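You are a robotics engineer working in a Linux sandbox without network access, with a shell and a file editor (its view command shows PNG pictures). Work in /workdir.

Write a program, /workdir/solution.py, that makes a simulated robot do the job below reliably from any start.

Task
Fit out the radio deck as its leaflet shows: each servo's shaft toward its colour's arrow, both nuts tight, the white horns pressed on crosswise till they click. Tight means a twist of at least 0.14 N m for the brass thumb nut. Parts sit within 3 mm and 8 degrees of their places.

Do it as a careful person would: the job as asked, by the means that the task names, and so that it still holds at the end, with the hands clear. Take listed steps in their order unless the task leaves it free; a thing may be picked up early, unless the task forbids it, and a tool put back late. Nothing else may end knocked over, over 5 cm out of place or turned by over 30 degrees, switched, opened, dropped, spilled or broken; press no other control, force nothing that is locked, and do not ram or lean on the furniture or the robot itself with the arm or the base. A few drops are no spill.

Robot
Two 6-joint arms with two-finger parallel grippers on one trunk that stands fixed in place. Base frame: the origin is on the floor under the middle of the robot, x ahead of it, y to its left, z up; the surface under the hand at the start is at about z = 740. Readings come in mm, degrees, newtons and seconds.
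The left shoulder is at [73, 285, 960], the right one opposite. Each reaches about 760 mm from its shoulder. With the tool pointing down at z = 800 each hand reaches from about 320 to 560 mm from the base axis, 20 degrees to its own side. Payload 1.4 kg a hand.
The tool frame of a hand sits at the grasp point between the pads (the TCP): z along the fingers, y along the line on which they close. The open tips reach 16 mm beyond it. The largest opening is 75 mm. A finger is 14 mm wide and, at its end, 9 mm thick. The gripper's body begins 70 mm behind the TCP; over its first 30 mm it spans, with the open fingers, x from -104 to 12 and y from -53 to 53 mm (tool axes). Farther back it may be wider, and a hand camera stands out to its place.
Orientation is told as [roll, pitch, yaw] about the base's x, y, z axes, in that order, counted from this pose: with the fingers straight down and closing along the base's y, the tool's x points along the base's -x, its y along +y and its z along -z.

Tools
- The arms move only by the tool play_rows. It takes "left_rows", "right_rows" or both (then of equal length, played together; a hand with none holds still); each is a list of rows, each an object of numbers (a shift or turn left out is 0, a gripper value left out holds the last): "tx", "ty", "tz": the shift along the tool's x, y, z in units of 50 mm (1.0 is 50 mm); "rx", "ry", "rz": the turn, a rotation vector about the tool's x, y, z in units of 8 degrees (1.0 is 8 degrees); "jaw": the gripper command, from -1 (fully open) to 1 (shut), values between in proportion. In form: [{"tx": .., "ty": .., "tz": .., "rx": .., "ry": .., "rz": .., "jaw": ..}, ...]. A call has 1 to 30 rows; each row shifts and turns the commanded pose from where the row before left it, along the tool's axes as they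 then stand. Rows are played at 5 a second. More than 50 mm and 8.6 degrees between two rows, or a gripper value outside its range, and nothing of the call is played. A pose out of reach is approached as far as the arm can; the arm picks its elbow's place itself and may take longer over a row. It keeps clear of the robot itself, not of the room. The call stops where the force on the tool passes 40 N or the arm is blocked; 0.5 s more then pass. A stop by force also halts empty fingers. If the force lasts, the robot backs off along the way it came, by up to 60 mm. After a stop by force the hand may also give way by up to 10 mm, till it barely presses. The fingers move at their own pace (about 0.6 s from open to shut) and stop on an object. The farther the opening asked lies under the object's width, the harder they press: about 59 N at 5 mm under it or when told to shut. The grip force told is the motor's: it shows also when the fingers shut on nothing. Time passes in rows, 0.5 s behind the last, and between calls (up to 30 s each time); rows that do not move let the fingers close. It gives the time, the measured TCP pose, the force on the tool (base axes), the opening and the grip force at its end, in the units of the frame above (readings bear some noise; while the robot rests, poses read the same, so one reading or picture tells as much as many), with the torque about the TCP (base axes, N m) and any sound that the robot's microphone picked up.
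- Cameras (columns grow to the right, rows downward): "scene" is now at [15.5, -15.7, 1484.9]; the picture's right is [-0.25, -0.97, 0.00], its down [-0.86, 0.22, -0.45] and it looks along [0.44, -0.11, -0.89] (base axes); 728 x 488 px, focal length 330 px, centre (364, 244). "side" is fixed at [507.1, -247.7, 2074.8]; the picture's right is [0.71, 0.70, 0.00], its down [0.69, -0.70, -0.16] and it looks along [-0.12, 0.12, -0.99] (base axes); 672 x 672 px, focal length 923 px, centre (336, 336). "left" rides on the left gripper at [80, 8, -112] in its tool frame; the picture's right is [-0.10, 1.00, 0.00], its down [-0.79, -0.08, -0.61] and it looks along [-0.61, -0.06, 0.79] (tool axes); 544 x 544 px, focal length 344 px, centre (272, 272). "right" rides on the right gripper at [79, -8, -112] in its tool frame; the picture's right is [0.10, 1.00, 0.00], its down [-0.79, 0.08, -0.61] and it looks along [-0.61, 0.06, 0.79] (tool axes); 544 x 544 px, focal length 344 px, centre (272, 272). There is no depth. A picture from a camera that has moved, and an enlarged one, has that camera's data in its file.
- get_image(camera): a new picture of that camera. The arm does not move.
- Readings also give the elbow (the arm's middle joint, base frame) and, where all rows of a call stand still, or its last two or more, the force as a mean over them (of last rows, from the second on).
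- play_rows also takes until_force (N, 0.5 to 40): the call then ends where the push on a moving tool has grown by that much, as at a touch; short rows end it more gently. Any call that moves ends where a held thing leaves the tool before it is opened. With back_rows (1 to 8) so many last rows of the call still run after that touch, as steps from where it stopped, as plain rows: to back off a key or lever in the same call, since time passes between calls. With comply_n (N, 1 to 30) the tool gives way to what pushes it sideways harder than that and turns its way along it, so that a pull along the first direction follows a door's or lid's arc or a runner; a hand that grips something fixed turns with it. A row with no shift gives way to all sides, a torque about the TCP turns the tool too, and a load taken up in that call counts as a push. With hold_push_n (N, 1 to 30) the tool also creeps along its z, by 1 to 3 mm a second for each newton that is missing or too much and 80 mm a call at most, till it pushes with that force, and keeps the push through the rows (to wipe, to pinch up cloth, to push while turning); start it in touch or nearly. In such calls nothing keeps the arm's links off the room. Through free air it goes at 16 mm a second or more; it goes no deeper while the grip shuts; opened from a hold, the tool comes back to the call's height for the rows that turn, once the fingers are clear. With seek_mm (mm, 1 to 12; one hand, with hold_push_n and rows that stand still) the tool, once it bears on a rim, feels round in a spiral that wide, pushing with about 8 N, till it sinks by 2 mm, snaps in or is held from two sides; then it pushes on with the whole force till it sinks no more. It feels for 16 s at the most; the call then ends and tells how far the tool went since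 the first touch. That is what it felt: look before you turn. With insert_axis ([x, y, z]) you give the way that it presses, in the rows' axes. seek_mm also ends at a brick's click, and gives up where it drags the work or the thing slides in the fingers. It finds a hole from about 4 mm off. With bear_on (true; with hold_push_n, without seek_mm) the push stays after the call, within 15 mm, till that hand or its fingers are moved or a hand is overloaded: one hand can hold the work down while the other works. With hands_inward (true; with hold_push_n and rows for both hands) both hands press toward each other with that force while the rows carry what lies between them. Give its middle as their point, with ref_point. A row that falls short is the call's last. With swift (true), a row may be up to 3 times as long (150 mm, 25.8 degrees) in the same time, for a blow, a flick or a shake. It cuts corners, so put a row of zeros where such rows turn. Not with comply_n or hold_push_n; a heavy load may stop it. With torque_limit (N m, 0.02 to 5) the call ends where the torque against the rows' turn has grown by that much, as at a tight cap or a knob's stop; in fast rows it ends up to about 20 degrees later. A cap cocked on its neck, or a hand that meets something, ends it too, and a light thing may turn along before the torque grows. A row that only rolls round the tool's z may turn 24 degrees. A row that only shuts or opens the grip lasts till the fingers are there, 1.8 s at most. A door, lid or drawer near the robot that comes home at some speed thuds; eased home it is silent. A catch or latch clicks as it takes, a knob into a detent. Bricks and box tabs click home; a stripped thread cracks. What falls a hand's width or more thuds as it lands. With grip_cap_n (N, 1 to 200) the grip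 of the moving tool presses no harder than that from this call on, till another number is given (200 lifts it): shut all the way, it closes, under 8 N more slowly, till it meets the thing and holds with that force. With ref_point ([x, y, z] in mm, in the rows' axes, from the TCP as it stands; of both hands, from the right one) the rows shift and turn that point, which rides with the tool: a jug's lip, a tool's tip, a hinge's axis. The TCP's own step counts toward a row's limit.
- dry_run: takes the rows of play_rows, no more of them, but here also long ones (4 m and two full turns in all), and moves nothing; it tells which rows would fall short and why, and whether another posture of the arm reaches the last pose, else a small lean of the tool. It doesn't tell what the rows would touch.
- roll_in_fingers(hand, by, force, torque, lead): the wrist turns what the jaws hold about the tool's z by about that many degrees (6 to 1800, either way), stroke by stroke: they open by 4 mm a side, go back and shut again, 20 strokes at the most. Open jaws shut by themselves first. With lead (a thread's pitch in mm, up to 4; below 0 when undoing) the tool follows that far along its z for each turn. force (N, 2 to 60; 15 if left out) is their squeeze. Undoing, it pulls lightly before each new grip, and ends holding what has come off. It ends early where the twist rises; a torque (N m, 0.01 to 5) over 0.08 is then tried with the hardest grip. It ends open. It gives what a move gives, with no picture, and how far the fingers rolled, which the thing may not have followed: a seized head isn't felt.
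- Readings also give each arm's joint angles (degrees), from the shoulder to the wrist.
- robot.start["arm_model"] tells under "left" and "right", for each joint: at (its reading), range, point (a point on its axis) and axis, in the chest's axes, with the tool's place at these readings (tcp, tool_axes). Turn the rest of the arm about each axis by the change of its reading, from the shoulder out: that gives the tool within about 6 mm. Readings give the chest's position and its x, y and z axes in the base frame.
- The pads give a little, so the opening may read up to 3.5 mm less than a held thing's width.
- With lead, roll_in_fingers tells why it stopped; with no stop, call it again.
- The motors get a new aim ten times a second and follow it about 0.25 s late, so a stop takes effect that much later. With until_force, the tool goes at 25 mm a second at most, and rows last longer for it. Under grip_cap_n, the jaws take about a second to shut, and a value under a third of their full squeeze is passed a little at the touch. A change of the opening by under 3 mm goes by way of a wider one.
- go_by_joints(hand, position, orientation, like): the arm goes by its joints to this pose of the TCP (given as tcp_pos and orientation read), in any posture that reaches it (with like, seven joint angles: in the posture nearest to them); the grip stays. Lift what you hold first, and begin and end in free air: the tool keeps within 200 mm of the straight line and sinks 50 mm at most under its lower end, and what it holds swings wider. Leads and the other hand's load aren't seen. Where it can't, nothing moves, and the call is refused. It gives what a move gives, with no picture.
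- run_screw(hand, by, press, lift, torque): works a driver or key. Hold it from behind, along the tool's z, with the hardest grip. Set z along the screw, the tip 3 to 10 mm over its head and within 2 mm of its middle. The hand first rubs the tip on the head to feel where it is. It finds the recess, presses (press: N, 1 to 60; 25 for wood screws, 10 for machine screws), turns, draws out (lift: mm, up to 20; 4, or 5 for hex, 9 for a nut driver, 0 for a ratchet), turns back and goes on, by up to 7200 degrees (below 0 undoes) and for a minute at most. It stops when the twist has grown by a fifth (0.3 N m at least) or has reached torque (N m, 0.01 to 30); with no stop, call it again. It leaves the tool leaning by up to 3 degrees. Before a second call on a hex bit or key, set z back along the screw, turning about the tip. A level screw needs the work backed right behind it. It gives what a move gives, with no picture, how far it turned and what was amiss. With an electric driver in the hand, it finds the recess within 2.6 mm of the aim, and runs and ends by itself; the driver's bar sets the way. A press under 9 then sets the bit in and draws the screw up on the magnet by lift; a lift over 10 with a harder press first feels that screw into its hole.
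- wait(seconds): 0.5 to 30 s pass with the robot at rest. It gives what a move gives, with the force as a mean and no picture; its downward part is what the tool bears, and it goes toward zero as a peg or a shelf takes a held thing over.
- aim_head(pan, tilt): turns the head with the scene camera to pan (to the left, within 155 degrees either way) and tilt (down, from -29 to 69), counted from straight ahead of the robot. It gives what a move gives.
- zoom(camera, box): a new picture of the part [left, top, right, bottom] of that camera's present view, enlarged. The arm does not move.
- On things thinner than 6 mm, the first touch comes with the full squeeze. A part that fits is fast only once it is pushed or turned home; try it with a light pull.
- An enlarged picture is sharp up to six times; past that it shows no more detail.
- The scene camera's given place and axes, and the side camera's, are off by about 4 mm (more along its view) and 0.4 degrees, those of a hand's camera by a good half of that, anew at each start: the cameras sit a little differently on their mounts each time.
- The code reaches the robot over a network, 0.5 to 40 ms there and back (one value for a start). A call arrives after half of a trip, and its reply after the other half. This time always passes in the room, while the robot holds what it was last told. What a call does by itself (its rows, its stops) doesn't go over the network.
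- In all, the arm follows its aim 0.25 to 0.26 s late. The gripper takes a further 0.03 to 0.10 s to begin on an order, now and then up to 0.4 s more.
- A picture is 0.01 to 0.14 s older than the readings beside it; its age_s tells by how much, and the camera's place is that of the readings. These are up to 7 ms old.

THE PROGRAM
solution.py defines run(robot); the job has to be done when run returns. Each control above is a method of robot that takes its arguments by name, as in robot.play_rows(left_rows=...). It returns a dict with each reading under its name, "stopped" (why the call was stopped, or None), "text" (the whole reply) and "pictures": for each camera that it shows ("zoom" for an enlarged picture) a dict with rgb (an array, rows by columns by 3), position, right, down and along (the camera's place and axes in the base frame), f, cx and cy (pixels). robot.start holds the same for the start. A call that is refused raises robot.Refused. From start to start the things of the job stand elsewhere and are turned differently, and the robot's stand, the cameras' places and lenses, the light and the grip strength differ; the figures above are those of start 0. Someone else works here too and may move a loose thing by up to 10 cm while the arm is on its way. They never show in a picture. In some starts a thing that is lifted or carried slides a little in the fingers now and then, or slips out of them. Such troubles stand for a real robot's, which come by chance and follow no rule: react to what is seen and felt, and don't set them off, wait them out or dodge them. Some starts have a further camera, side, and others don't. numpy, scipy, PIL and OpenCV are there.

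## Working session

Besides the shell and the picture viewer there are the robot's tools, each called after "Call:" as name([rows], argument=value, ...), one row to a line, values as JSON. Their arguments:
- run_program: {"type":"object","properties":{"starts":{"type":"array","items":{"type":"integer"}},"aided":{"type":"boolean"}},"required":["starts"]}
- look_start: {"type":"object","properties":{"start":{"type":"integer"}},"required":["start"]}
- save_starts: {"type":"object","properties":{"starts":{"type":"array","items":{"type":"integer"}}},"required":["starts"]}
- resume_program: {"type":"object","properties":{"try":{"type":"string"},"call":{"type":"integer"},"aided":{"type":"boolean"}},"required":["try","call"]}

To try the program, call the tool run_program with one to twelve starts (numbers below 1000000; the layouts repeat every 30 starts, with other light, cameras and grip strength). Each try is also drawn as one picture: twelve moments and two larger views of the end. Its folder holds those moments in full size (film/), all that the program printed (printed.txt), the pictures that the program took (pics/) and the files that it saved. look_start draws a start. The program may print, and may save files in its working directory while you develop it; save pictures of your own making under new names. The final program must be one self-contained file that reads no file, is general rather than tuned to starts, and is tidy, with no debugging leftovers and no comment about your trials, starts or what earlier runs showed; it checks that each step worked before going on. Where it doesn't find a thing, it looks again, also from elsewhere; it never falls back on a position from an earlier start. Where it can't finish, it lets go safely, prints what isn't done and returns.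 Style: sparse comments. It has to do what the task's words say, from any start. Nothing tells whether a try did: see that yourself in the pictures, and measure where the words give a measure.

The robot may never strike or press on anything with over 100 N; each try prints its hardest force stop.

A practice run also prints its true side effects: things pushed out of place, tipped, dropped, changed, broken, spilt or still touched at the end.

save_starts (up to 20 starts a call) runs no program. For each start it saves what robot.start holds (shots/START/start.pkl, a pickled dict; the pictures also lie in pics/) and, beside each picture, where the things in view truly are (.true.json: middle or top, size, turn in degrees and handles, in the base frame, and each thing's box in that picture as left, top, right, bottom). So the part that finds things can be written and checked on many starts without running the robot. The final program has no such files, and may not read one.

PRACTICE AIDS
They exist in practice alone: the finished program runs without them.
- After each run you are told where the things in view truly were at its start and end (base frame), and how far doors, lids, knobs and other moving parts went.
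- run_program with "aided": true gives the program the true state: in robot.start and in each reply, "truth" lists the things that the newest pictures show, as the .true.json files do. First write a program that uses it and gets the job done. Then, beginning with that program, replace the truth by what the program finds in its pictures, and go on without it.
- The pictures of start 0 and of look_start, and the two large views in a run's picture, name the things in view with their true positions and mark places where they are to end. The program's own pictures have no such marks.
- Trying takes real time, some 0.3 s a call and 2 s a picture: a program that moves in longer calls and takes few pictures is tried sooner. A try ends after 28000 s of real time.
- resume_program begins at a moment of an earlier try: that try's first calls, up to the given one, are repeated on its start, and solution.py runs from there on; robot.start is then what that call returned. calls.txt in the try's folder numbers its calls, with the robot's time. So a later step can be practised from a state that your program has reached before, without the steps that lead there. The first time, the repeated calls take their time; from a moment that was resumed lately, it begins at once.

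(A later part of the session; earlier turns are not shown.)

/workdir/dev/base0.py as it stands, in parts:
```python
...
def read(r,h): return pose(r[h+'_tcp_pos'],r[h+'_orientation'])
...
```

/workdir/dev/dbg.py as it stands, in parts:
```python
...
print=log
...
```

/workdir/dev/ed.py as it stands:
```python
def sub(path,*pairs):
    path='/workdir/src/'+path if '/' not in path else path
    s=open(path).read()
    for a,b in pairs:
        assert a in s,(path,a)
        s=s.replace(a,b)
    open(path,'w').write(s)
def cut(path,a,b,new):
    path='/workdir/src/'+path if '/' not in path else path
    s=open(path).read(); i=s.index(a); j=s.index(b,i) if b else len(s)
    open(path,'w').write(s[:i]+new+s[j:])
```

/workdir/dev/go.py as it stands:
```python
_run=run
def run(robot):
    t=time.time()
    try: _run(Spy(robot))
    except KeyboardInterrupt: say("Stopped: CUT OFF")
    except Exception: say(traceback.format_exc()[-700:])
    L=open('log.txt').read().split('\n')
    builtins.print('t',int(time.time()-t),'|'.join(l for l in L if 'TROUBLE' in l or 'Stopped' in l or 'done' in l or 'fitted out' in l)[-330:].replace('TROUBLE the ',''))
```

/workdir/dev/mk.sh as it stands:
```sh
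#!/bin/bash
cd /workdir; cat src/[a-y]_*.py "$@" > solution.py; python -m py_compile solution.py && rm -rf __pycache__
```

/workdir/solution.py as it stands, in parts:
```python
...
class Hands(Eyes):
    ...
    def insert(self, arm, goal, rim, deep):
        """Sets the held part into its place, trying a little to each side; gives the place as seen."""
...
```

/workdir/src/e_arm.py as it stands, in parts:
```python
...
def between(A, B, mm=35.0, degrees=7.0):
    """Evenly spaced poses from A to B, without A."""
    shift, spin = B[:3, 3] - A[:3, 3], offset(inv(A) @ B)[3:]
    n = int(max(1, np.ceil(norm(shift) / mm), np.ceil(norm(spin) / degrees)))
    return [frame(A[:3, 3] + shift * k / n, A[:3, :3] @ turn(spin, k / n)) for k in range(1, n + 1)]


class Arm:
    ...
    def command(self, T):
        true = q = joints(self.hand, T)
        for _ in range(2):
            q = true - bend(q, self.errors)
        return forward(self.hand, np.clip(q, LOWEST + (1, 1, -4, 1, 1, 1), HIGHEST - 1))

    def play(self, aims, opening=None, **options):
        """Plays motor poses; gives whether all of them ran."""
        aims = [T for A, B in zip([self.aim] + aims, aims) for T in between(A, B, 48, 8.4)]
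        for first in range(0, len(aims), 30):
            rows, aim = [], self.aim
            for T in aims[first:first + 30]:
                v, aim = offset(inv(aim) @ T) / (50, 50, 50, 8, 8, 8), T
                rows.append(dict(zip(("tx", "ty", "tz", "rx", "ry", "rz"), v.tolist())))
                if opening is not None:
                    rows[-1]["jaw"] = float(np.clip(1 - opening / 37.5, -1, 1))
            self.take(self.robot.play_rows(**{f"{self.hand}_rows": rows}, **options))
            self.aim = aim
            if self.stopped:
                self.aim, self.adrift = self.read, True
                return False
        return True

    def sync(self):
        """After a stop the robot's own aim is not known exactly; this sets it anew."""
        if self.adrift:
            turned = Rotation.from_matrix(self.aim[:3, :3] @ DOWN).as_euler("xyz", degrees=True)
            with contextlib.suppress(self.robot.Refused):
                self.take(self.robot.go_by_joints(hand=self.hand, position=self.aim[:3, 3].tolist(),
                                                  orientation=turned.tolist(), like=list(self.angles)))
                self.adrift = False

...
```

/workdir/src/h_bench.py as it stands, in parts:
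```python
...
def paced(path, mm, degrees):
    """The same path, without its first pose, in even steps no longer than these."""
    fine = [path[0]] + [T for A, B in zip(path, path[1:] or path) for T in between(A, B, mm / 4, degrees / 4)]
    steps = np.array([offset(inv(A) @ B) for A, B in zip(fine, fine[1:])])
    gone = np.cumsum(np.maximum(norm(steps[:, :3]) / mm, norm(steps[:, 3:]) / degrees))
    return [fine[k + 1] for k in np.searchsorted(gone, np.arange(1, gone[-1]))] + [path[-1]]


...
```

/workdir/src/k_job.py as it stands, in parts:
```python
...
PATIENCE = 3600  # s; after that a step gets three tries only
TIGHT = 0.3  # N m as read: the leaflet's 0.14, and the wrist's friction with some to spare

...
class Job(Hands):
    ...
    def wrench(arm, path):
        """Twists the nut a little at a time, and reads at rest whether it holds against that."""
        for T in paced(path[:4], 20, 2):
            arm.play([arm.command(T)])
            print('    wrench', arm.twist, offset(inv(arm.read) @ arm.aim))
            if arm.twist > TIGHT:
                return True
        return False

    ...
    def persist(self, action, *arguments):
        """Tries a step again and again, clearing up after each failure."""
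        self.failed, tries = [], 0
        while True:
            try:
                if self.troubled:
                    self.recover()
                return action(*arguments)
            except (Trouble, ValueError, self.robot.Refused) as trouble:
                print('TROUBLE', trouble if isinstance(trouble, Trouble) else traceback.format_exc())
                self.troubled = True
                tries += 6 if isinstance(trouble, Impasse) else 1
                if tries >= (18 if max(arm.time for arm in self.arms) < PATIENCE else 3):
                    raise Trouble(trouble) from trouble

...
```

```bash
cd /workdir; awk '$1>=599 && $1<=660' runs/031_start128/moves.txt | cut -c1-130; grep -n "go_by_joints" runs/031_start128/log.txt | cut -c1-60 | tr '\n' ';'; grep -c "slipped" runs/031_*/log.txt; grep -h TROUBLE runs/031_*/log.txt | cut -d' ' -f3- | sort | uniq -c | sort -rn
```

```text
599 r 1 [ 272.9 -198.5  837.8] aim-read [-0.8 -0.9  0.2] [-0.3 -0.2 -0.5] Fz 0.2 Tz 0.01 w 33.8
602 r 2 [ 266.5 -197.4  833.7] aim-read [-0.8  1.1 -0.6] [-0.1 -0.2  0.2] Fz 0.4 Tz 0.01 w 33.8
603 r 1 [ 266.2 -196.4  832.4] aim-read [-0.5  1.  -0.4] [-0.1 -0.2  0.3] Fz -0.1 Tz 0.05 w 33.8
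604 r 1 [ 266.4 -195.8  832.4] aim-read [-0.8  0.5 -0.4] [-0.2 -0.3  0.1] Fz 0.2 Tz 0.03 w 20.0
605 r 1 [ 266.9 -196.8  832.6] aim-read [-0.4  1.  -0.6] [-0.1 -0.1  0.9] Fz 1.8 Tz 0.02 w 20.0
606 r 1 [ 266.6 -196.2  832.6] aim-read [-0.1  0.4 -0.6] [-0.1 -0.1  1.7] Fz 0.5 Tz 0.17 w 20.0
607 r 1 [ 266.5 -196.2  832.7] aim-read [ 0.1  0.3 -0.6] [ 0.  -0.1  2.2] Fz -2.5 Tz 0.21 w 20.0
608 r 1 [ 266.6 -196.3  832.8] aim-read [-0.1  0.4 -0.7] [ 0.1 -0.2  2.1] Fz 0.8 Tz 0.28 w 20.0
609 r 1 [ 266.7 -196.8  832.6] aim-read [-0.2  0.9 -0.7] [ 0.4 -0.1  2. ] Fz -0.2 Tz 0.23 w 20.0
610 r 1 [ 266.9 -196.7  832.6] aim-read [-0.5  0.8 -0.6] [ 0.3 -0.5  2.2] Fz 0.9 Tz 0.23 w 20.0
611 r 1 [ 266.8 -196.3  832.7] aim-read [-0.4  0.4 -0.7] [ 0.3 -0.6  2.7] Fz 1.0 Tz 0.39 w 20.0
612 r 1 [ 266.9 -196.7  832.7] aim-read [-0.1  0.4  0. ] [ 0.1 -0.   0.1] Fz 0.4 Tz 0.09 w 20.0
613 r 1 [ 266.8 -196.5  832.7] aim-read [0.  0.2 0. ] [ 0.1 -0.   0.1] Fz -0.1 Tz -0.01 w 34.0
614 r 3 [ 265.1 -196.6  861.3] aim-read [1.7 0.2 1.2] [ 0.3 -0.   0.1] Fz -1.4 Tz 0.02 w 34.0
615 r 1 [ 265.8 -196.2  861.8] aim-read [ 1.  -0.2  0.8] [ 0.2 -0.  -0. ] Fz -0.8 Tz 0.02 w 34.0
616 r 7 [ 361.3 -206.   854.9] aim-read [ 0.3 -0.7 -1.4] [-0.2 -0.3 -0.4] Fz 1.0 Tz 0.0 w 34.0
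617 r 1 [ 361.2 -206.   854.9] aim-read [ 0.4 -0.7 -1.4] [-0.2 -0.3 -0.4] Fz 1.1 Tz -0.05 w 34.0
619 r 5 [ 362.9 -207.   834.3] aim-read [-0.2  0.1 -1.7] [-0.  -0.3 -0.3] Fz 0.8 Tz -0.01 w 34.0
620 r 1 [ 362.8 -206.3  832.5] aim-read [-0.5 -0.2 -0.8] [ 0.2 -0.4 -0.1] Fz 0.5 Tz 0.03 w 34.0
621 r 1 [ 362.5 -206.8  832.1] aim-read [-0.2  0.3 -0.4] [ 0.2 -0.2 -0.2] Fz 0.6 Tz -0.03 w 20.1
625 r 117 [ 361.6 -204.9  831.8] aim-read [ 0.6 -1.2  1.1] [-0.1  0.   1. ] Fz 0.7 Tz 0.06 w 19.9
626 r 1 [ 361.3 -204.1  831.5] aim-read [ 0.3 -0.7  0.2] [0.  0.1 0.1] Fz 2.1 Tz -0.04 w 19.9
627 r 1 [ 361.3 -204.2  831.6] aim-read [ 0.3 -0.6  0.1] [0.  0.1 0.1] Fz 0.1 Tz -0.01 w 33.9
629 r 25 [ 360.8 -204.2  838.3] aim-read [ 1.4 -2.   0.7] [0.1 0.1 0.2] Fz -0.8 Tz -0.04 w 33.9
630 r 1 [ 361.  -204.6  838.3] aim-read [ 1.2 -1.6  0.7] [0.1 0.  0.1] Fz -0.1 Tz -0.04 w 33.9
632 r 2 [ 363.4 -205.8  836.2] aim-read [-0.4 -2.1 -2.2] [-0.2 -0.1  0.1] Fz 1.1 Tz -0.02 w 33.9
633 r 1 [ 361.8 -205.8  833.6] aim-read [ 0.3 -2.4 -1.9] [-0.2 -0.   0.3] Fz 0.3 Tz 0.02 w 33.9
634 r 1 [ 362.2 -206.9  832.7] aim-read [-0.1 -1.6 -1.8] [-0.4 -0.1  0.3] Fz -0.1 Tz 0.01 w 33.9
635 r 1 [ 362.2 -206.5  832. ] aim-read [-0.1 -2.  -1.2] [-0.1  0.1  0.3] Fz 0.6 Tz 0.0 w 20.5
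636 r 117 [ 361.3 -205.   832.1] aim-read [0. 0. 0.] [0. 0. 0.] Fz 0.0 Tz -0.05 w 19.9
637 r 1 [ 361.3 -205.1  832. ] aim-read [0.  0.1 0.1] [ 0.   0.  -0.1] Fz 0.9 Tz 0.01 w 19.9
638 r 1 [ 361.2 -205.   832.1] aim-read [0.1 0.  0. ] [0. 0. 0.] Fz -0.2 Tz 0.05 w 33.9
639 r 4 [ 360.6 -206.8  836.8] aim-read [1.2 0.5 1.3] [ 0.2  0.1 -0.2] Fz -0.8 Tz -0.07 w 33.9
640 r 1 [ 360.6 -206.5  836.8] aim-read [1.2 0.3 1.3] [ 0.2  0.1 -0.2] Fz 0.3 Tz -0.01 w 33.9
643 r 1 [ 362.4 -204.7  836.3] aim-read [ 0.6 -1.2 -1.6] [0.  0.1 0. ] Fz 2.4 Tz 0.03 w 33.9
644 r 1 [ 363.3 -205.7  834.8] aim-read [-0.4 -1.1 -2.5] [-0.3 -0.1 -0. ] Fz 0.8 Tz 0.0 w 33.9
645 r 1 [ 361.8 -206.4  831.6] aim-read [ 0.3 -0.8 -0.9] [ 0.1 -0.   0.2] Fz -0.2 Tz 0.0 w 33.9
646 r 1 [ 362.2 -206.7  831.6] aim-read [-0.1 -0.5 -0.8] [0.  0.1 0.1] Fz 0.2 Tz 0.0 w 20.5
647 r 1 [ 362.  -206.2  831.6] aim-read [ 0.1 -0.1  0.7] [0.1 0.1 1.9] Fz -0.2 Tz 0.17 w 20.5
648 r 1 [ 361.7 -205.9  831.7] aim-read [ 0.4 -0.4  0.6] [0.2 0.1 1.9] Fz -2.8 Tz 0.19 w 20.5
649 r 1 [ 361.6 -206.1  831.6] aim-read [ 0.5 -0.2  0.8] [-0.1  0.   2.2] Fz -0.9 Tz 0.12 w 20.5
650 r 1 [ 361.9 -206.4  831.5] aim-read [0.2 0.1 0.8] [-0.1  0.1  1.3] Fz 0.7 Tz 0.13 w 20.7
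651 r 1 [ 361.7 -205.2  831.8] aim-read [ 0.3 -1.   0.6] [0.1 0.2 1.1] Fz -1.0 Tz 0.18 w 20.3
652 r 1 [ 361.8 -206.1  831.7] aim-read [ 0.2 -0.2  0.7] [-0.2  0.1  1.2] Fz 0.9 Tz 0.08 w 20.2
653 r 1 [ 361.7 -206.3  831.8] aim-read [0.4 0.1 0.6] [-0.1  0.2  0.8] Fz -1.4 Tz -0.01 w 20.4
654 r 1 [ 361.6 -205.2  832.1] aim-read [ 0.4 -1.   0.2] [0.  0.2 0.4] Fz -0.9 Tz 0.09 w 19.9
655 r 1 [ 361.8 -206.6  831.6] aim-read [0.2 0.3 0.7] [-0.   0.2  0.9] Fz 0.8 Tz 0.05 w 20.0
656 r 1 [ 361.6 -206.2  831.6] aim-read [ 0.5 -0.1  0.6] [0.3 0.1 1.4] Fz -1.3 Tz 0.14 w 20.0
657 r 1 [ 361.7 -205.4  831.8] aim-read [ 0.3 -0.8  0.5] [ 0.1 -0.2  1.8] Fz 0.8 Tz 0.19 w 20.0
658 r 1 [ 361.8 -205.5  831.8] aim-read [ 0.1 -0.7  0.5] [ 0.2 -0.1  1.9] Fz 0.8 Tz 0.24 w 20.0
659 r 105 [ 361.7 -205.4  831.8] aim-read [0. 0. 0.] [0. 0. 0.] Fz -0.3 Tz 0.13 w 20.1
660 r 1 [ 361.8 -205.4  831.7] aim-read [0.  0.  0.1] [ 0.   0.1 -0.1] Fz 0.4 Tz 0.1 w 20.1
2:4     go_by_joints {'hand': 'left', 'position': [222.67452;3:5     go_by_joints {'hand': 'right', 'position': [318.1, -;430:600     go_by_joints {'hand': 'right', 'position': [260.;460:641     go_by_joints {'hand': 'right', 'position': [347.;479:664     go_by_joints {'hand': 'right', 'position': [348.;498:688     go_by_joints {'hand': 'right', 'position': [347.;517:711     go_by_joints {'hand': 'right', 'position': [348.;536:734     go_by_joints {'hand': 'right', 'position': [347.;555:757     go_by_joints {'hand': 'right', 'position': [347.;runs/031_start122/log.txt:0
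runs/031_start125/log.txt:0
runs/031_start128/log.txt:0
runs/031_start130/log.txt:0
runs/031_start132/log.txt:0
runs/031_start134/log.txt:0
runs/031_start137/log.txt:0
runs/031_start138/log.txt:0
runs/031_start142/log.txt:0
runs/031_start145/log.txt:0
runs/031_start146/log.txt:0
runs/031_start148/log.txt:0
      4 there is less room at the nut than it seemed
      3 the fingers do not get down beside the horn
      2 the fingers do not get down beside the nut
      1 there is less room at the yellow servo than it seemed
      1 there is less room at the horn than it seemed
      1 the receiver is not where it was
      1 the horn is not where it was
      1 the fingers did not close on the nut by the receiver
      1 the fingers did not close on the horn
      1 the fingers did not close on the green servo
      1 the battery is not where it was
```

```bash
cd /workdir; python - <<'E'
import re,glob,numpy as np
for f in sorted(glob.glob('runs/031_*/')):
    L=open(f+'log.txt').read().split('\n')
    st=[int(l.split()[0]) for l in L if '== strokes' in l]
    sy=[int(l.split()[0]) for l in L if 'go_by_joints' in l]
    M=[]
    for l in open(f+'moves.txt'):
        m=re.match(r"(\d+) (\w) (\d+) \[([^\]]*)\] aim-read \[([^\]]*)\]",l)
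        M.append((int(m[1]),m[2],int(m[3]),np.array(m[4].split(),float),np.array(m[5].split(),float)))
    out=[]
    for i in range(1,len(M)):
        if M[i][2]==1 and M[i-1][2]>3 and M[i][3][2]>845 and M[i][1]=='r': out.append((M[i][0],M[i][4]))
    def avg(a,b):
        v=[o[1] for o in out if a<=o[0]<b]; return np.round(np.mean(v,0),1) if v else None
    print(f[-4:-1],'first sync',[s for s in sy if s>6][:1],'strokes',st[:2],avg(0,100),avg(st[0]-120,st[0]),avg(st[0],st[1]),avg(st[1],st[2]))
E
```

```text
122 first sync [593] strokes [346, 448] [-0.   0.3 -0.4] [ 0.8  0.7 -1.4] [-0.4  1.4 -3.1] [ 1.1  0.6 -2.8]
125 first sync [607] strokes [330, 473] [ 0.3  0.2 -1. ] [-0.2  1.1 -1. ] [ 1.1 -0.7 -0.5] [ 0.4 -3.1  0.6]
128 first sync [600] strokes [310, 470] [-0.2 -0.2 -0.5] [-1.5 -0.3 -1.6] [-0.6  0.4 -3.5] [ 0.7 -0.3 -7.2]
130 first sync [529] strokes [294, 401] [ 0.3  0.1 -0.7] [ 0.  -0.4 -0.2] [-1.3  1.   1.2] [-2.3  1.5  2.6]
132 first sync [601] strokes [336, 474] [ 0.5 -0.3 -1.5] [ 0.4 -1.2 -0.5] [ 2.2 -2.4 -2.7] [ 2.7 -3.2 -3.5]
134 first sync [573] strokes [334, 440] [ 0.3  0.6 -0.2] [0.2 0.1 0.5] [-3.1 -1.7 -0.5] [-5.5 -2.  -1.3]
137 first sync [812] strokes [383, 477] [ 0.2  0.7 -0.4] [ 0.7  1.4 -0.5] [ 1.5 -0.1 -3.2] [ 0.4  0.5 -4. ]
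138 first sync [570] strokes [297, 438] [-0.1  0.2 -0.8] [ 0.6  0.9 -0.8] [ 0.6  0.8 -1.8] [-1.7  2.1  0.3]
142 first sync [617] strokes [343, 483] [ 0.   0.3 -0.2] [-0.4  1.4 -1.1] [-0.8  1.3 -0.2] [-1.2  0.8 -2.4]
145 first sync [580] strokes [339, 450] [-0.1  0.7 -0.2] [0.3 0.2 0.2] [-0.2  0.3  0. ] [1.4 1.  2.3]
146 first sync [530] strokes [271, 409] [-0.3  0.1 -0.5] [ 0.4 -1.6  0.4] [-0.2 -0.6 -0.1] [ 2.5 -2.   3. ]
148 first sync [571] strokes [323, 444] [0.3 0.4 0.1] [ 1.1  1.2 -0.5] [ 0.6 -0.2 -0.1] [ 1.2  0.3 -0.4]
```

```bash
cd /workdir; sed -n '480,486p' runs/031_start128/calls.txt | cut -c1-400; cat runs/031_start128/printed.txt | cut -c1-600; cat src/a_geom.py
```

```text
480 732.6 s play_rows
481 733.9 s play_rows
482 734.6 s play_rows
483 735.6 s play_rows
484 742.2 s play_rows
485 746.7 s play_rows
486 747.4 s play_rows
t 3007 881 fingers did not close on the horn|886 horn is not where it was|936 The radio deck is fitted out.
"""Fits out the radio deck: servos, receiver and battery, strap, thumb nuts, horns."""
import contextlib
import itertools

import cv2
import numpy as np
from scipy.ndimage import maximum_filter1d
from scipy.optimize import least_squares
from scipy.spatial import ConvexHull
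from scipy.spatial.transform import Rotation

TABLE = 740.0
X, Y, Z = np.eye(3)
DOWN = np.diag([-1.0, 1.0, -1.0])


# ---------------------------------------------------------------- poses

def frame(p=(0, 0, 0), R=np.eye(3)):
    T = np.eye(4)
    T[:3, :3], T[:3, 3] = R, p
    return T


def turn(axis, degrees):
    return cv2.Rodrigues(np.radians(degrees) * np.asarray(axis, float))[0]


def flat(x=0.0, y=0.0, z=0.0, yaw=0.0):
    return frame((x, y, z), turn((0, 0, 1), yaw))


def inv(T):
    return frame(-T[:3, :3].T @ T[:3, 3], T[:3, :3].T)


def apply(T, P):
    return np.asarray(P, float) @ T[:3, :3].T + T[:3, 3]


def step(v):
    """The pose for a shift (mm) and a rotation vector (degrees)."""
    return frame(v[:3], turn(v[3:], 1))


def offset(T):
    return np.r_[T[:3, 3], Rotation.from_matrix(T[:3, :3]).as_rotvec(degrees=True)]


def shifted(T, d):
    return frame(T[:3, 3] + d, T[:3, :3])


def raised(T, dz):
    return shifted(T, (0, 0, dz))


def yaw_of(T):
    return np.degrees(np.arctan2(T[1, 0] - T[0, 1], T[0, 0] + T[1, 1]))


def tilt_of(T):
    return np.degrees(np.arccos(np.clip(T[2, 2], -1, 1)))


def norm(v):
    return np.linalg.norm(v, axis=-1)


# ---------------------------------------------------------------- shapes

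class Solid:
    """A convex piece. One without a colour only hides others; a mark is flat and hides nothing."""

    def __init__(self, points, colour=None, mark=False):
        self.points = np.asarray(points, float)
        self.colour, self.mark = colour, mark
        hull = ConvexHull(self.points)
        eq = hull.equations
        self.planes = eq[np.unique(eq.round(4), axis=0, return_index=True)[1]]
        edges = []
        for i, corners in enumerate(hull.simplices):
            for k, j in enumerate(hull.neighbors[i]):
                if j > i and eq[i, :3] @ eq[j, :3] < 0.9999:
                    a, b = self.points[np.delete(corners, k)]
                    edges.append([a, b, eq[i, :3], eq[j, :3]])
        self.edges = np.array(edges)
        self.middle = self.points.mean(0)

    def span(self, origin, rays, margin=0.0):
        """Where the rays enter and leave it, in multiples of their length."""
        n, d = self.planes[:, :3], self.planes[:, 3] - margin
        slope = rays @ n.T
        slope[np.abs(slope) < 1e-9] = 1e-9
        t = -(n @ origin + d) / slope
        return np.where(slope < 0, t, -np.inf).max(1), np.where(slope > 0, t, np.inf).min(1)

    def gap(self, P):
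        return (P @ self.planes[:, :3].T + self.planes[:, 3]).max(-1)


def rect(w, h, x=0.0, y=0.0):
    return np.array([[-w, -h], [w, -h], [w, h], [-w, h]]) / 2 + (x, y)


def disc(r, x=0.0, y=0.0, n=20):
    a = np.arange(n) * 2 * np.pi / n
    return np.c_[x + r * np.cos(a), y + r * np.sin(a)]


def loft(*layers, colour=None, mark=False):
    return Solid(np.vstack([np.c_[outline, np.full(len(outline), z)] for outline, z in layers]), colour, mark)


def prism(outline, z0, z1, colour=None):
    return loft((outline, z0), (outline, z1), colour=colour)


def block(w, h, z0, z1, x=0.0, y=0.0, colour=None):
    return prism(rect(w, h, x, y), z0, z1, colour)


def mark(outline, z, colour):
    return loft((outline, z), (outline, z + 0.04), colour=colour, mark=True)


def mirrored(quarter):
    return np.vstack([np.multiply(quarter, s) for s in ((1, 1), (1, -1), (-1, 1), (-1, -1))])
```

```bash
cd /workdir
python - <<'E'
import sys; sys.path.insert(0,'dev')
from ed import sub
sub('src/e_arm.py',
 ("""        aims = [T for A, B in zip([self.aim] + aims, aims) for T in between(A, B, 48, 8.4)]
""","""        aims = [T for A, B in zip([self.aim] + aims, aims) for T in between(A, B, 48, 8.4)]
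        self.adrift |= len(aims) > 20
"""),
 ("After a stop the robot's own aim is not known exactly; this sets it anew.","After a stop or many rows the robot's own aim is not known exactly; this sets it anew."))
sub('src/k_job.py',
 ("TIGHT = 0.3  #","TIGHT = 0.32  #"),
 ("""        for T in paced(path[:4], 20, 2):
            arm.play([arm.command(T)])
""","""        for T in paced(path[:5], 20, 2):
            before = arm.twist
            arm.play([arm.command(T)])
"""),
 ("            if arm.twist > TIGHT:\n","            if (before + arm.twist) / 2 > TIGHT:\n"),
 ("""                print('TROUBLE', trouble if isinstance(trouble, Trouble) else traceback.format_exc())
""","""                print('TROUBLE', trouble if isinstance(trouble, Trouble) else traceback.format_exc())
                print(f"Setback: {trouble}.")
"""))
E
cat > dev/final.sh <<'E'
#!/bin/bash
cd /workdir; cat src/[a-y]_*.py | grep -vE "^\s*print\('" > solution.py; python -m py_compile solution.py && rm -rf __pycache__; grep -n "print(" solution.py
E
chmod +x dev/final.sh; dev/final.sh; grep -n "def paced" -A14 src/h_bench.py
```

```text
1724:            return print(f"The {place.name} has clicked, but was not seen to sit well.")
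1847:                print(f"Setback: {trouble}.")
1878:            print("Stopped:", trouble)
1880:    print("Not done: " + ", ".join(undone) if undone else "The radio deck is fitted out.")
23:def paced(path, mm, degrees):
24-    """The same path, without its first pose, in even steps no longer than these."""
25-    fine = [path[0]] + [T for A, B in zip(path, path[1:] or path) for T in between(A, B, mm / 4, degrees / 4)]
26-    steps = np.array([offset(inv(A) @ B) for A, B in zip(fine, fine[1:])])
27-    gone = np.cumsum(np.maximum(norm(steps[:, :3]) / mm, norm(steps[:, 3:]) / degrees))
28-    return [fine[k + 1] for k in np.searchsorted(gone, np.arange(1, gone[-1]))] + [path[-1]]
29-
30-
31-def above(T, z):
32-    return raised(T, max(0.0, z - T[2, 3]))
33-
34-
35-def fall(kind, grasp, R):
36-    """How far a part must be dropped for a hand that is slanted by R to stay off the table."""
37-    T = kind.laid(R @ grasp.tool[:3, :3].T, np.zeros(3)) @ grasp.tool
```

```bash
cd /workdir; cat src/b_models.py src/g_parts.py
```

```text
SLOTS = {"green": (12.0, 1), "yellow": (-30.0, -1), "red": (-72.0, 1)}
BED_X, BED_Y, STUD_Y = 68.0, 19.0, 48.0
DECK_TOP, STUD_TOP = 44.0, 82.0


def deck_shape():
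    top = DECK_TOP
    shape = [block(224, 130, 0, 8), block(210, 119.9, top - 4.1, top, colour="wood"),
             mark(rect(40, 17.9, BED_X, -BED_Y), top + 0.2, "blue"), mark(rect(40, 17.9, BED_X, BED_Y), top + 0.2, "grey")]
    for colour, (x, side) in SLOTS.items():
        shape.append(mark(rect(20.85, 40.8, x), top, "black"))
        shape.append(mark([(x - 8.9, 30.1 * side), (x + 8.9, 30.1 * side), (x, 45.9 * side)], top + 0.2, colour))
    for side in (-1, 1):
        shape.append(prism(disc(2.5, BED_X, side * STUD_Y, 8), top, STUD_TOP))
        for end in (-1, 1):
            x, y = BED_X + 26.1 * end, side * BED_Y
            shape.append(block(2.8, 31, top, top + 5.7, x, y, "black"))
            shape += [block(12.5, 2.8, top, top + 5.7, x - 7.6 * end, y + dy, "black") for dy in (-14.1, 14.1)]
    return shape


def servo_shape(colour):
    shape = [loft((rect(20, 40), 5.7), (rect(20, 40), 35.2), (rect(18, 38), 36.2), colour=colour),
             block(20, 40, 0, 5.7, colour="black"),
             prism(disc(8.25, 0, 10), 36.2, 39.1, "black"),
             loft((disc(2.9, 0, 10, 12), 39.1), (disc(2.9, 0, 10, 12), 43.5), (disc(1.3, 0, 10, 12), 46)),
             mark(rect(17.1, 17.1, 0, -9.3), 36.3, "white"),
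             mark(rect(10.2, 5.5, 0, -12.9), 36.4, "black")]
    for end in (-1, 1):
        shape.append(block(18, 7, 24.5, 27, 0, 23.5 * end, colour))
        shape += [mark(disc(2.5, x, 23.9 * end, 10), 27.3, "black") for x in (-5, 5)]
    return shape


def box_shape(colour):
    return [loft((rect(48, 24), 0.8), (rect(48, 24), 22.8), (rect(45.6, 21.6), 24), colour=colour),
            mark(rect(40.1, 18.05), 24.1, "white")]


def strap_shape():
    return [prism(mirrored([(8, 55), (5, 58)]), 0, 6, "black"), block(15.4, 28, 6, 14, colour="black"),
            *[mark(disc(3.25, 0, y, 12), 6, "any") for y in (-STUD_Y, STUD_Y)]]


def horn_shape():
    return [prism(mirrored([(0.6, 6.1), (16.4, 3.2), (17.6, 2.6), (18, 1.3)]), 5.9, 9.5, "white"),
            prism(disc(5.7), 0, 5.9, "white"), mark(disc(1.85, n=10), 9.5, "black"), mark(disc(3.2, n=12), -0.04, "black"),
            *[mark(disc(0.8, x * end, 0, 6), 9.5, "black") for x in (8.4, 12.04, 15.68) for end in (-1, 1)]]


def nut_shape():
    return [loft(*[(disc(r, n=24), z) for r, z in ((10, 0), (10.8, 0.8), (10.8, 9.3), (10.3, 10.1))], colour="yellow"),
            mark(disc(5.02, n=14), 10.1, "any"), mark(disc(3.4, n=14), -0.04, "any")]


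def finger_shape(side):
    """In the tool's frame, with the pad at y = 0."""
    def piece(*layers, colour=None):
        return Solid([(x, y * side, z) for z, x0, x1, y0, y1 in layers for x in (x0, x1) for y in (y0, y1)], colour)
    return [piece((16, -6.2, 4.9, 0.55, 2.5), (15, -6.9, 5.6, 0.15, 2.9), (-60, -71.4, 5, 2.5, 16.8), colour="black"),
            piece((-9, -25, 6, 3, 7), (-52, -60, 6, 4, 26))]


DECK = deck_shape()
HOLDER = [block(4, 4, 12, 17), block(36, 170, 0, 12, colour="wood")]
FINGERS = {side: finger_shape(side) for side in (-1, 1)}
PALM = [block(108, 130, -200, -53, -46)]


# ---------------------------------------------------------------- parts and how to hold them

LEANS = (-38, *range(-35, 55, 5))


class Grasp:
    """The hand's poses in the part's frame: entry before the fingers shut, tool once the part lies flat between them.

    The fingers reach down to tip and bear at the height pinch. Only a plain grasp is exact enough to fit a part with."""

    def __init__(self, base, width, tip, pinch, cost=0.0, lean=0, roll=0, along=0, skew=0):
        sin = lambda degrees: np.sin(np.radians(abs(degrees)))
        self.width, self.span, self.lean = width, width * (1 + 2.2 * sin(skew) + sin(roll) / 4), lean
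        self.plain, self.grazing = not (roll or along or skew), tip < 1
        self.cost = cost + min((lean / 12) ** 2, abs(lean) / 6) + abs(roll) / 3 + abs(along) / 6 + abs(skew) / 15
        R = turn(Y, -lean) @ DOWN
        tips = np.outer(np.arange(-15, 15, 0.25), X) + (0, 0, tip + 6.5 * sin(lean))
        x, _, z = ((pinch * Z - tips) @ R).T
        on_pad = np.minimum.reduce([-z, 5.5 - x, 0.72 * (x + 6.5 - z), 4 + 0 * z])
        tips = tips[np.argmax(on_pad - 0.05 * abs(x))] + along * X
        self.tool = base @ frame(tips - 16 * R[:, 2], R)
        lift = max(0, (width / 2 + 6) * sin(roll) - (tip - 2)) * (roll != 0)
        self.entry = base @ flat(yaw=skew) @ frame(tips + lift * Z, turn(X, roll) @ R) @ flat(z=-16)
        self.sound = tip + lift + width / 2 * sin(roll) < pinch


def grasps(yaws, width, tip, pinch, cost=0.0, alongs=(0,), deep=None, skews=()):
    """All ways to take an upright part by one pair of sides; slanted ones take it lower down, at deep."""
    found = [Grasp(flat(yaw=yaw), width, deep if roll and deep else tip, pinch, cost, lean, roll, along)
             for yaw in yaws for lean in LEANS for roll in (0, -8, 8, -16, 16, -25, 25, -35, 35)
             for along in alongs if not roll or lean % 10 == 0]
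    found += [Grasp(flat(yaw=yaw), width, tip, pinch, cost, lean, 0, along, skew)
              for yaw in yaws for lean in LEANS for skew in skews for along in (0, -5, 5)]
    return [grasp for grasp in found if grasp.sound]


class Kind:
    """patch: the colour by which it is first noticed, that patch's size, and how far it may lie from the middle.

    rests: turns (axis, degrees) that lay it on another side. pinches: (axis, height, width) to take it by from there."""

    def __init__(self, name, shape, bulk, ways, period, patch, rests, pinches, count=1):
        self.name, self.shape, self.bulk, self.period = name, shape, bulk, period
        self.patch, self.pinches, self.count = patch, pinches, count
        self.rests = [np.eye(3)] + [turn(*rest) for rest in rests]
        self.ups = np.array([R[2] @ turn(Z, yaw) for R in self.rests for yaw in range(0, 360, period)])
        self.grasps = sorted(ways, key=lambda grasp: grasp.cost)
        self.corners = np.vstack([solid.points for solid in bulk])
        self.wire = np.vstack([wire(solid, 3) for solid in bulk])
        self.radius = norm(self.corners[:, :2]).max()

    def clumsiness(self, grasp):
        """How much harder it is to fit from this hold: a slanted camera places a part less well, a small one above all."""
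        return (max(0, abs(grasp.lean) - 10) / (5 if self.radius < 20 else 14)) ** 2 + 5 * (grasp.width < 14)

    def foot(self, T):
        return apply(T, self.corners)[:, 2].min()

    def height(self, T):
        return np.ptp(apply(T, self.corners)[:, 2])

    def laid(self, R, P):
        """Its pose when turned by R and resting over the point P."""
        T = frame(P - R @ self.shape[0].middle, R)
        return raised(T, P[2] - self.foot(T))

    def upside(self, R):
        """The direction, in the part's frame, that ends uppermost when it is let go turned by R."""
        return self.ups[np.argmax(self.ups @ R[2])]

    def settled(self, R):
        return Rotation.align_vectors([Z], [R @ self.upside(R)])[0].as_matrix() @ R

    def teeter(self, R):
        """How it stands when let go turned by R: 0 if flat on a side, 1 if balanced on an edge of that side."""
        up, corners = self.upside(R), self.corners - self.bulk[0].middle
        heights, aside = corners @ up, up * (up @ R[2]) - R[2]
        support = (corners[heights < heights.min() + 0.7] @ aside).max() / (norm(aside) + 1e-6)
        return np.arctan2(norm(aside), up @ R[2]) / np.arctan2(max(support, 1), -heights.min())

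    def levelled(self, T):
        """Takes out a slight tilt from the nearest way to rest."""
        R = T[:3, :3]
        return frame(T[:3, 3], self.settled(R)) if R[2] @ self.upside(R) > 0.994 else T

    def lying_grasps(self, pose):
        ways, itself = [], Obstacles([], [(solid, pose) for solid in self.shape if not solid.mark])
        for axis, z, width in self.pinches:
            y, middle = pose[:3, :3] @ axis, apply(pose, (0, 0, z))
            y[2] *= abs(y[2]) > 0.35
            x, height = np.cross(y, Z), middle[2] - self.foot(pose)
            if abs(y[2]) < 0.6 and height > 3:
                R = np.array([x, y, np.cross(x, y)])
                base = inv(pose) @ frame(middle, R.T / norm(R)) @ flat(z=-height)
                ways += [Grasp(base @ flat(yaw=yaw), width, max(0, height - depth), height, cost, lean)
                         for yaw in (0, 180) for lean in LEANS for cost, depth in ((0, 7), (3, 2.7))]
        room = lambda grasp, sink: itself.finger_gap(raised(pose @ grasp.entry, -sink), grasp.width + 6)
        ways = sorted((grasp for grasp in ways if room(grasp, 0) > -0.5), key=lambda grasp: grasp.cost)
        for grasp in ways:
            grasp.grazing |= room(grasp, 1.5) < 0
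        return ways


LENGTHWAYS, CROSSWAYS = (0, 180), (90, -90)
SERVO_GRASPS = grasps(CROSSWAYS, 20, 27, 33, alongs=(0, -10, 10), deep=20) + grasps(LENGTHWAYS, 40, 28.5, 33, 1.5)
SERVOS = {colour: Kind(colour + " servo", servo_shape(colour),
                       [block(20, 40, 0, 36.5), block(18, 54, 24, 27.5), block(12, 12, 36, 46, y=10)],
                       SERVO_GRASPS, 360, (colour, 40, 22),
                       [(Y, 90), (Y, -90), (X, 74), (X, -74)], [(X, 20, 20), (Y, 25.8, 54)]) for colour in SLOTS}
BOX_GRASPS = grasps(LENGTHWAYS, 24, 11, 20, alongs=(0, -14, 14)) + grasps(CROSSWAYS, 48, 11, 20, 0.5)
RECEIVER, BATTERY = (Kind(name, box_shape(colour), [block(48, 24, 0, 24)], BOX_GRASPS, 180, patch,
                          [(X, 90), (Y, 90), (X, 180)], [(X, 12, 48), (Y, 12, 24), (Z, 12, 24)])
                     for name, colour, patch in (("receiver", "grey", ("white", 28, 16)), ("battery", "blue", ("blue", 44, 24))))
STRAP = Kind("strap", strap_shape(), [block(16, 116, 0, 6), block(16, 28, 6, 14)],
             grasps(CROSSWAYS, 16, 2.5, 10, alongs=(0, -9, 9)) + grasps(LENGTHWAYS, 28, 7.5, 12, 2), 180, ("black", 45, 50),
             [(Y, 90)], [(X, 7, 16), (Y, 14, 28), (Z, 7, 14)])
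NUT = Kind("nut", nut_shape(), [prism(disc(11, n=8), 0, 10)], grasps(range(0, 360, 15), 21.4, 2, 7, alongs=(0, -4, 4)),
           15, ("yellow", 22, 10), [(X, 90), (X, 180)], [(turn(Z, yaw) @ X, 5, 21.4) for yaw in range(0, 180, 20)], 2)
HORN = Kind("horn", horn_shape(), [prism(mirrored([(1, 6.1), (18, 3.2)]), 0, 9.5)],
            grasps(CROSSWAYS, 36, 2, 7.7) + grasps(LENGTHWAYS, 12.2, 2, 7, 2.5, skews=(-54, -36, -18, 18, 36, 54))
            + grasps(LENGTHWAYS, 10.5, 2, 7, 25, alongs=(-8, 8)),
            180, ("white", 18, 12), [(X, 90), (X, 180)], [(X, 7.7, 36), (Y, 6, 12.2), (X, 2.9, 11.4)], 3)
KINDS = [*SERVOS.values(), BATTERY, RECEIVER, STRAP, NUT, HORN]


class Part:
    def __init__(self, kind, pose):
        self.kind, self.pose, self.fitted = kind, pose, False

    @property
    def upright(self):
        return tilt_of(self.pose) < 7

    @property
    def middle(self):
        return apply(self.pose, self.kind.shape[0].middle)

    @property
    def grasps(self):
        return self.kind.grasps if self.upright else self.kind.lying_grasps(self.pose)


class Place:
    """pose: in the deck's frame. A part meets the rim that high above it, and is surely in that deep under the rim."""

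    def __init__(self, name, kind, pose, rim, deep):
        self.name, self.kind, self.pose, self.rim, self.deep = name, kind, pose, rim, deep
        self.part, self.done, self.height = None, False, rim - 3


def places():
    """In the leaflet's order."""
    return [*(Place(f"{colour} servo", SERVOS[colour], flat(x, 0, DECK_TOP - 25.3, 90 - 90 * side), 25.3, 3.5)
              for colour, (x, side) in SLOTS.items()),
            Place("receiver", RECEIVER, flat(BED_X, BED_Y, DECK_TOP), 6, 3.5),
            Place("battery", BATTERY, flat(BED_X, -BED_Y, DECK_TOP), 6, 3.5),
            Place("strap", STRAP, flat(BED_X, 0, DECK_TOP + 24), 14, 3.5),
            *(Place(f"nut by the {name}", NUT, flat(BED_X, side * STUD_Y, DECK_TOP + 30), 8, 2.4)
              for name, side in (("receiver", 1), ("battery", -1))),
            *(Place(f"horn on the {colour} servo", HORN, flat(x, 10 * side, DECK_TOP + 13.8), 7, 2.5)
              for colour, (x, side) in SLOTS.items())]
```

```bash
cd /workdir; cp -r src old/src_032; dev/mk.sh dev/dbg.py dev/go.py
```

```text
(no output)
```

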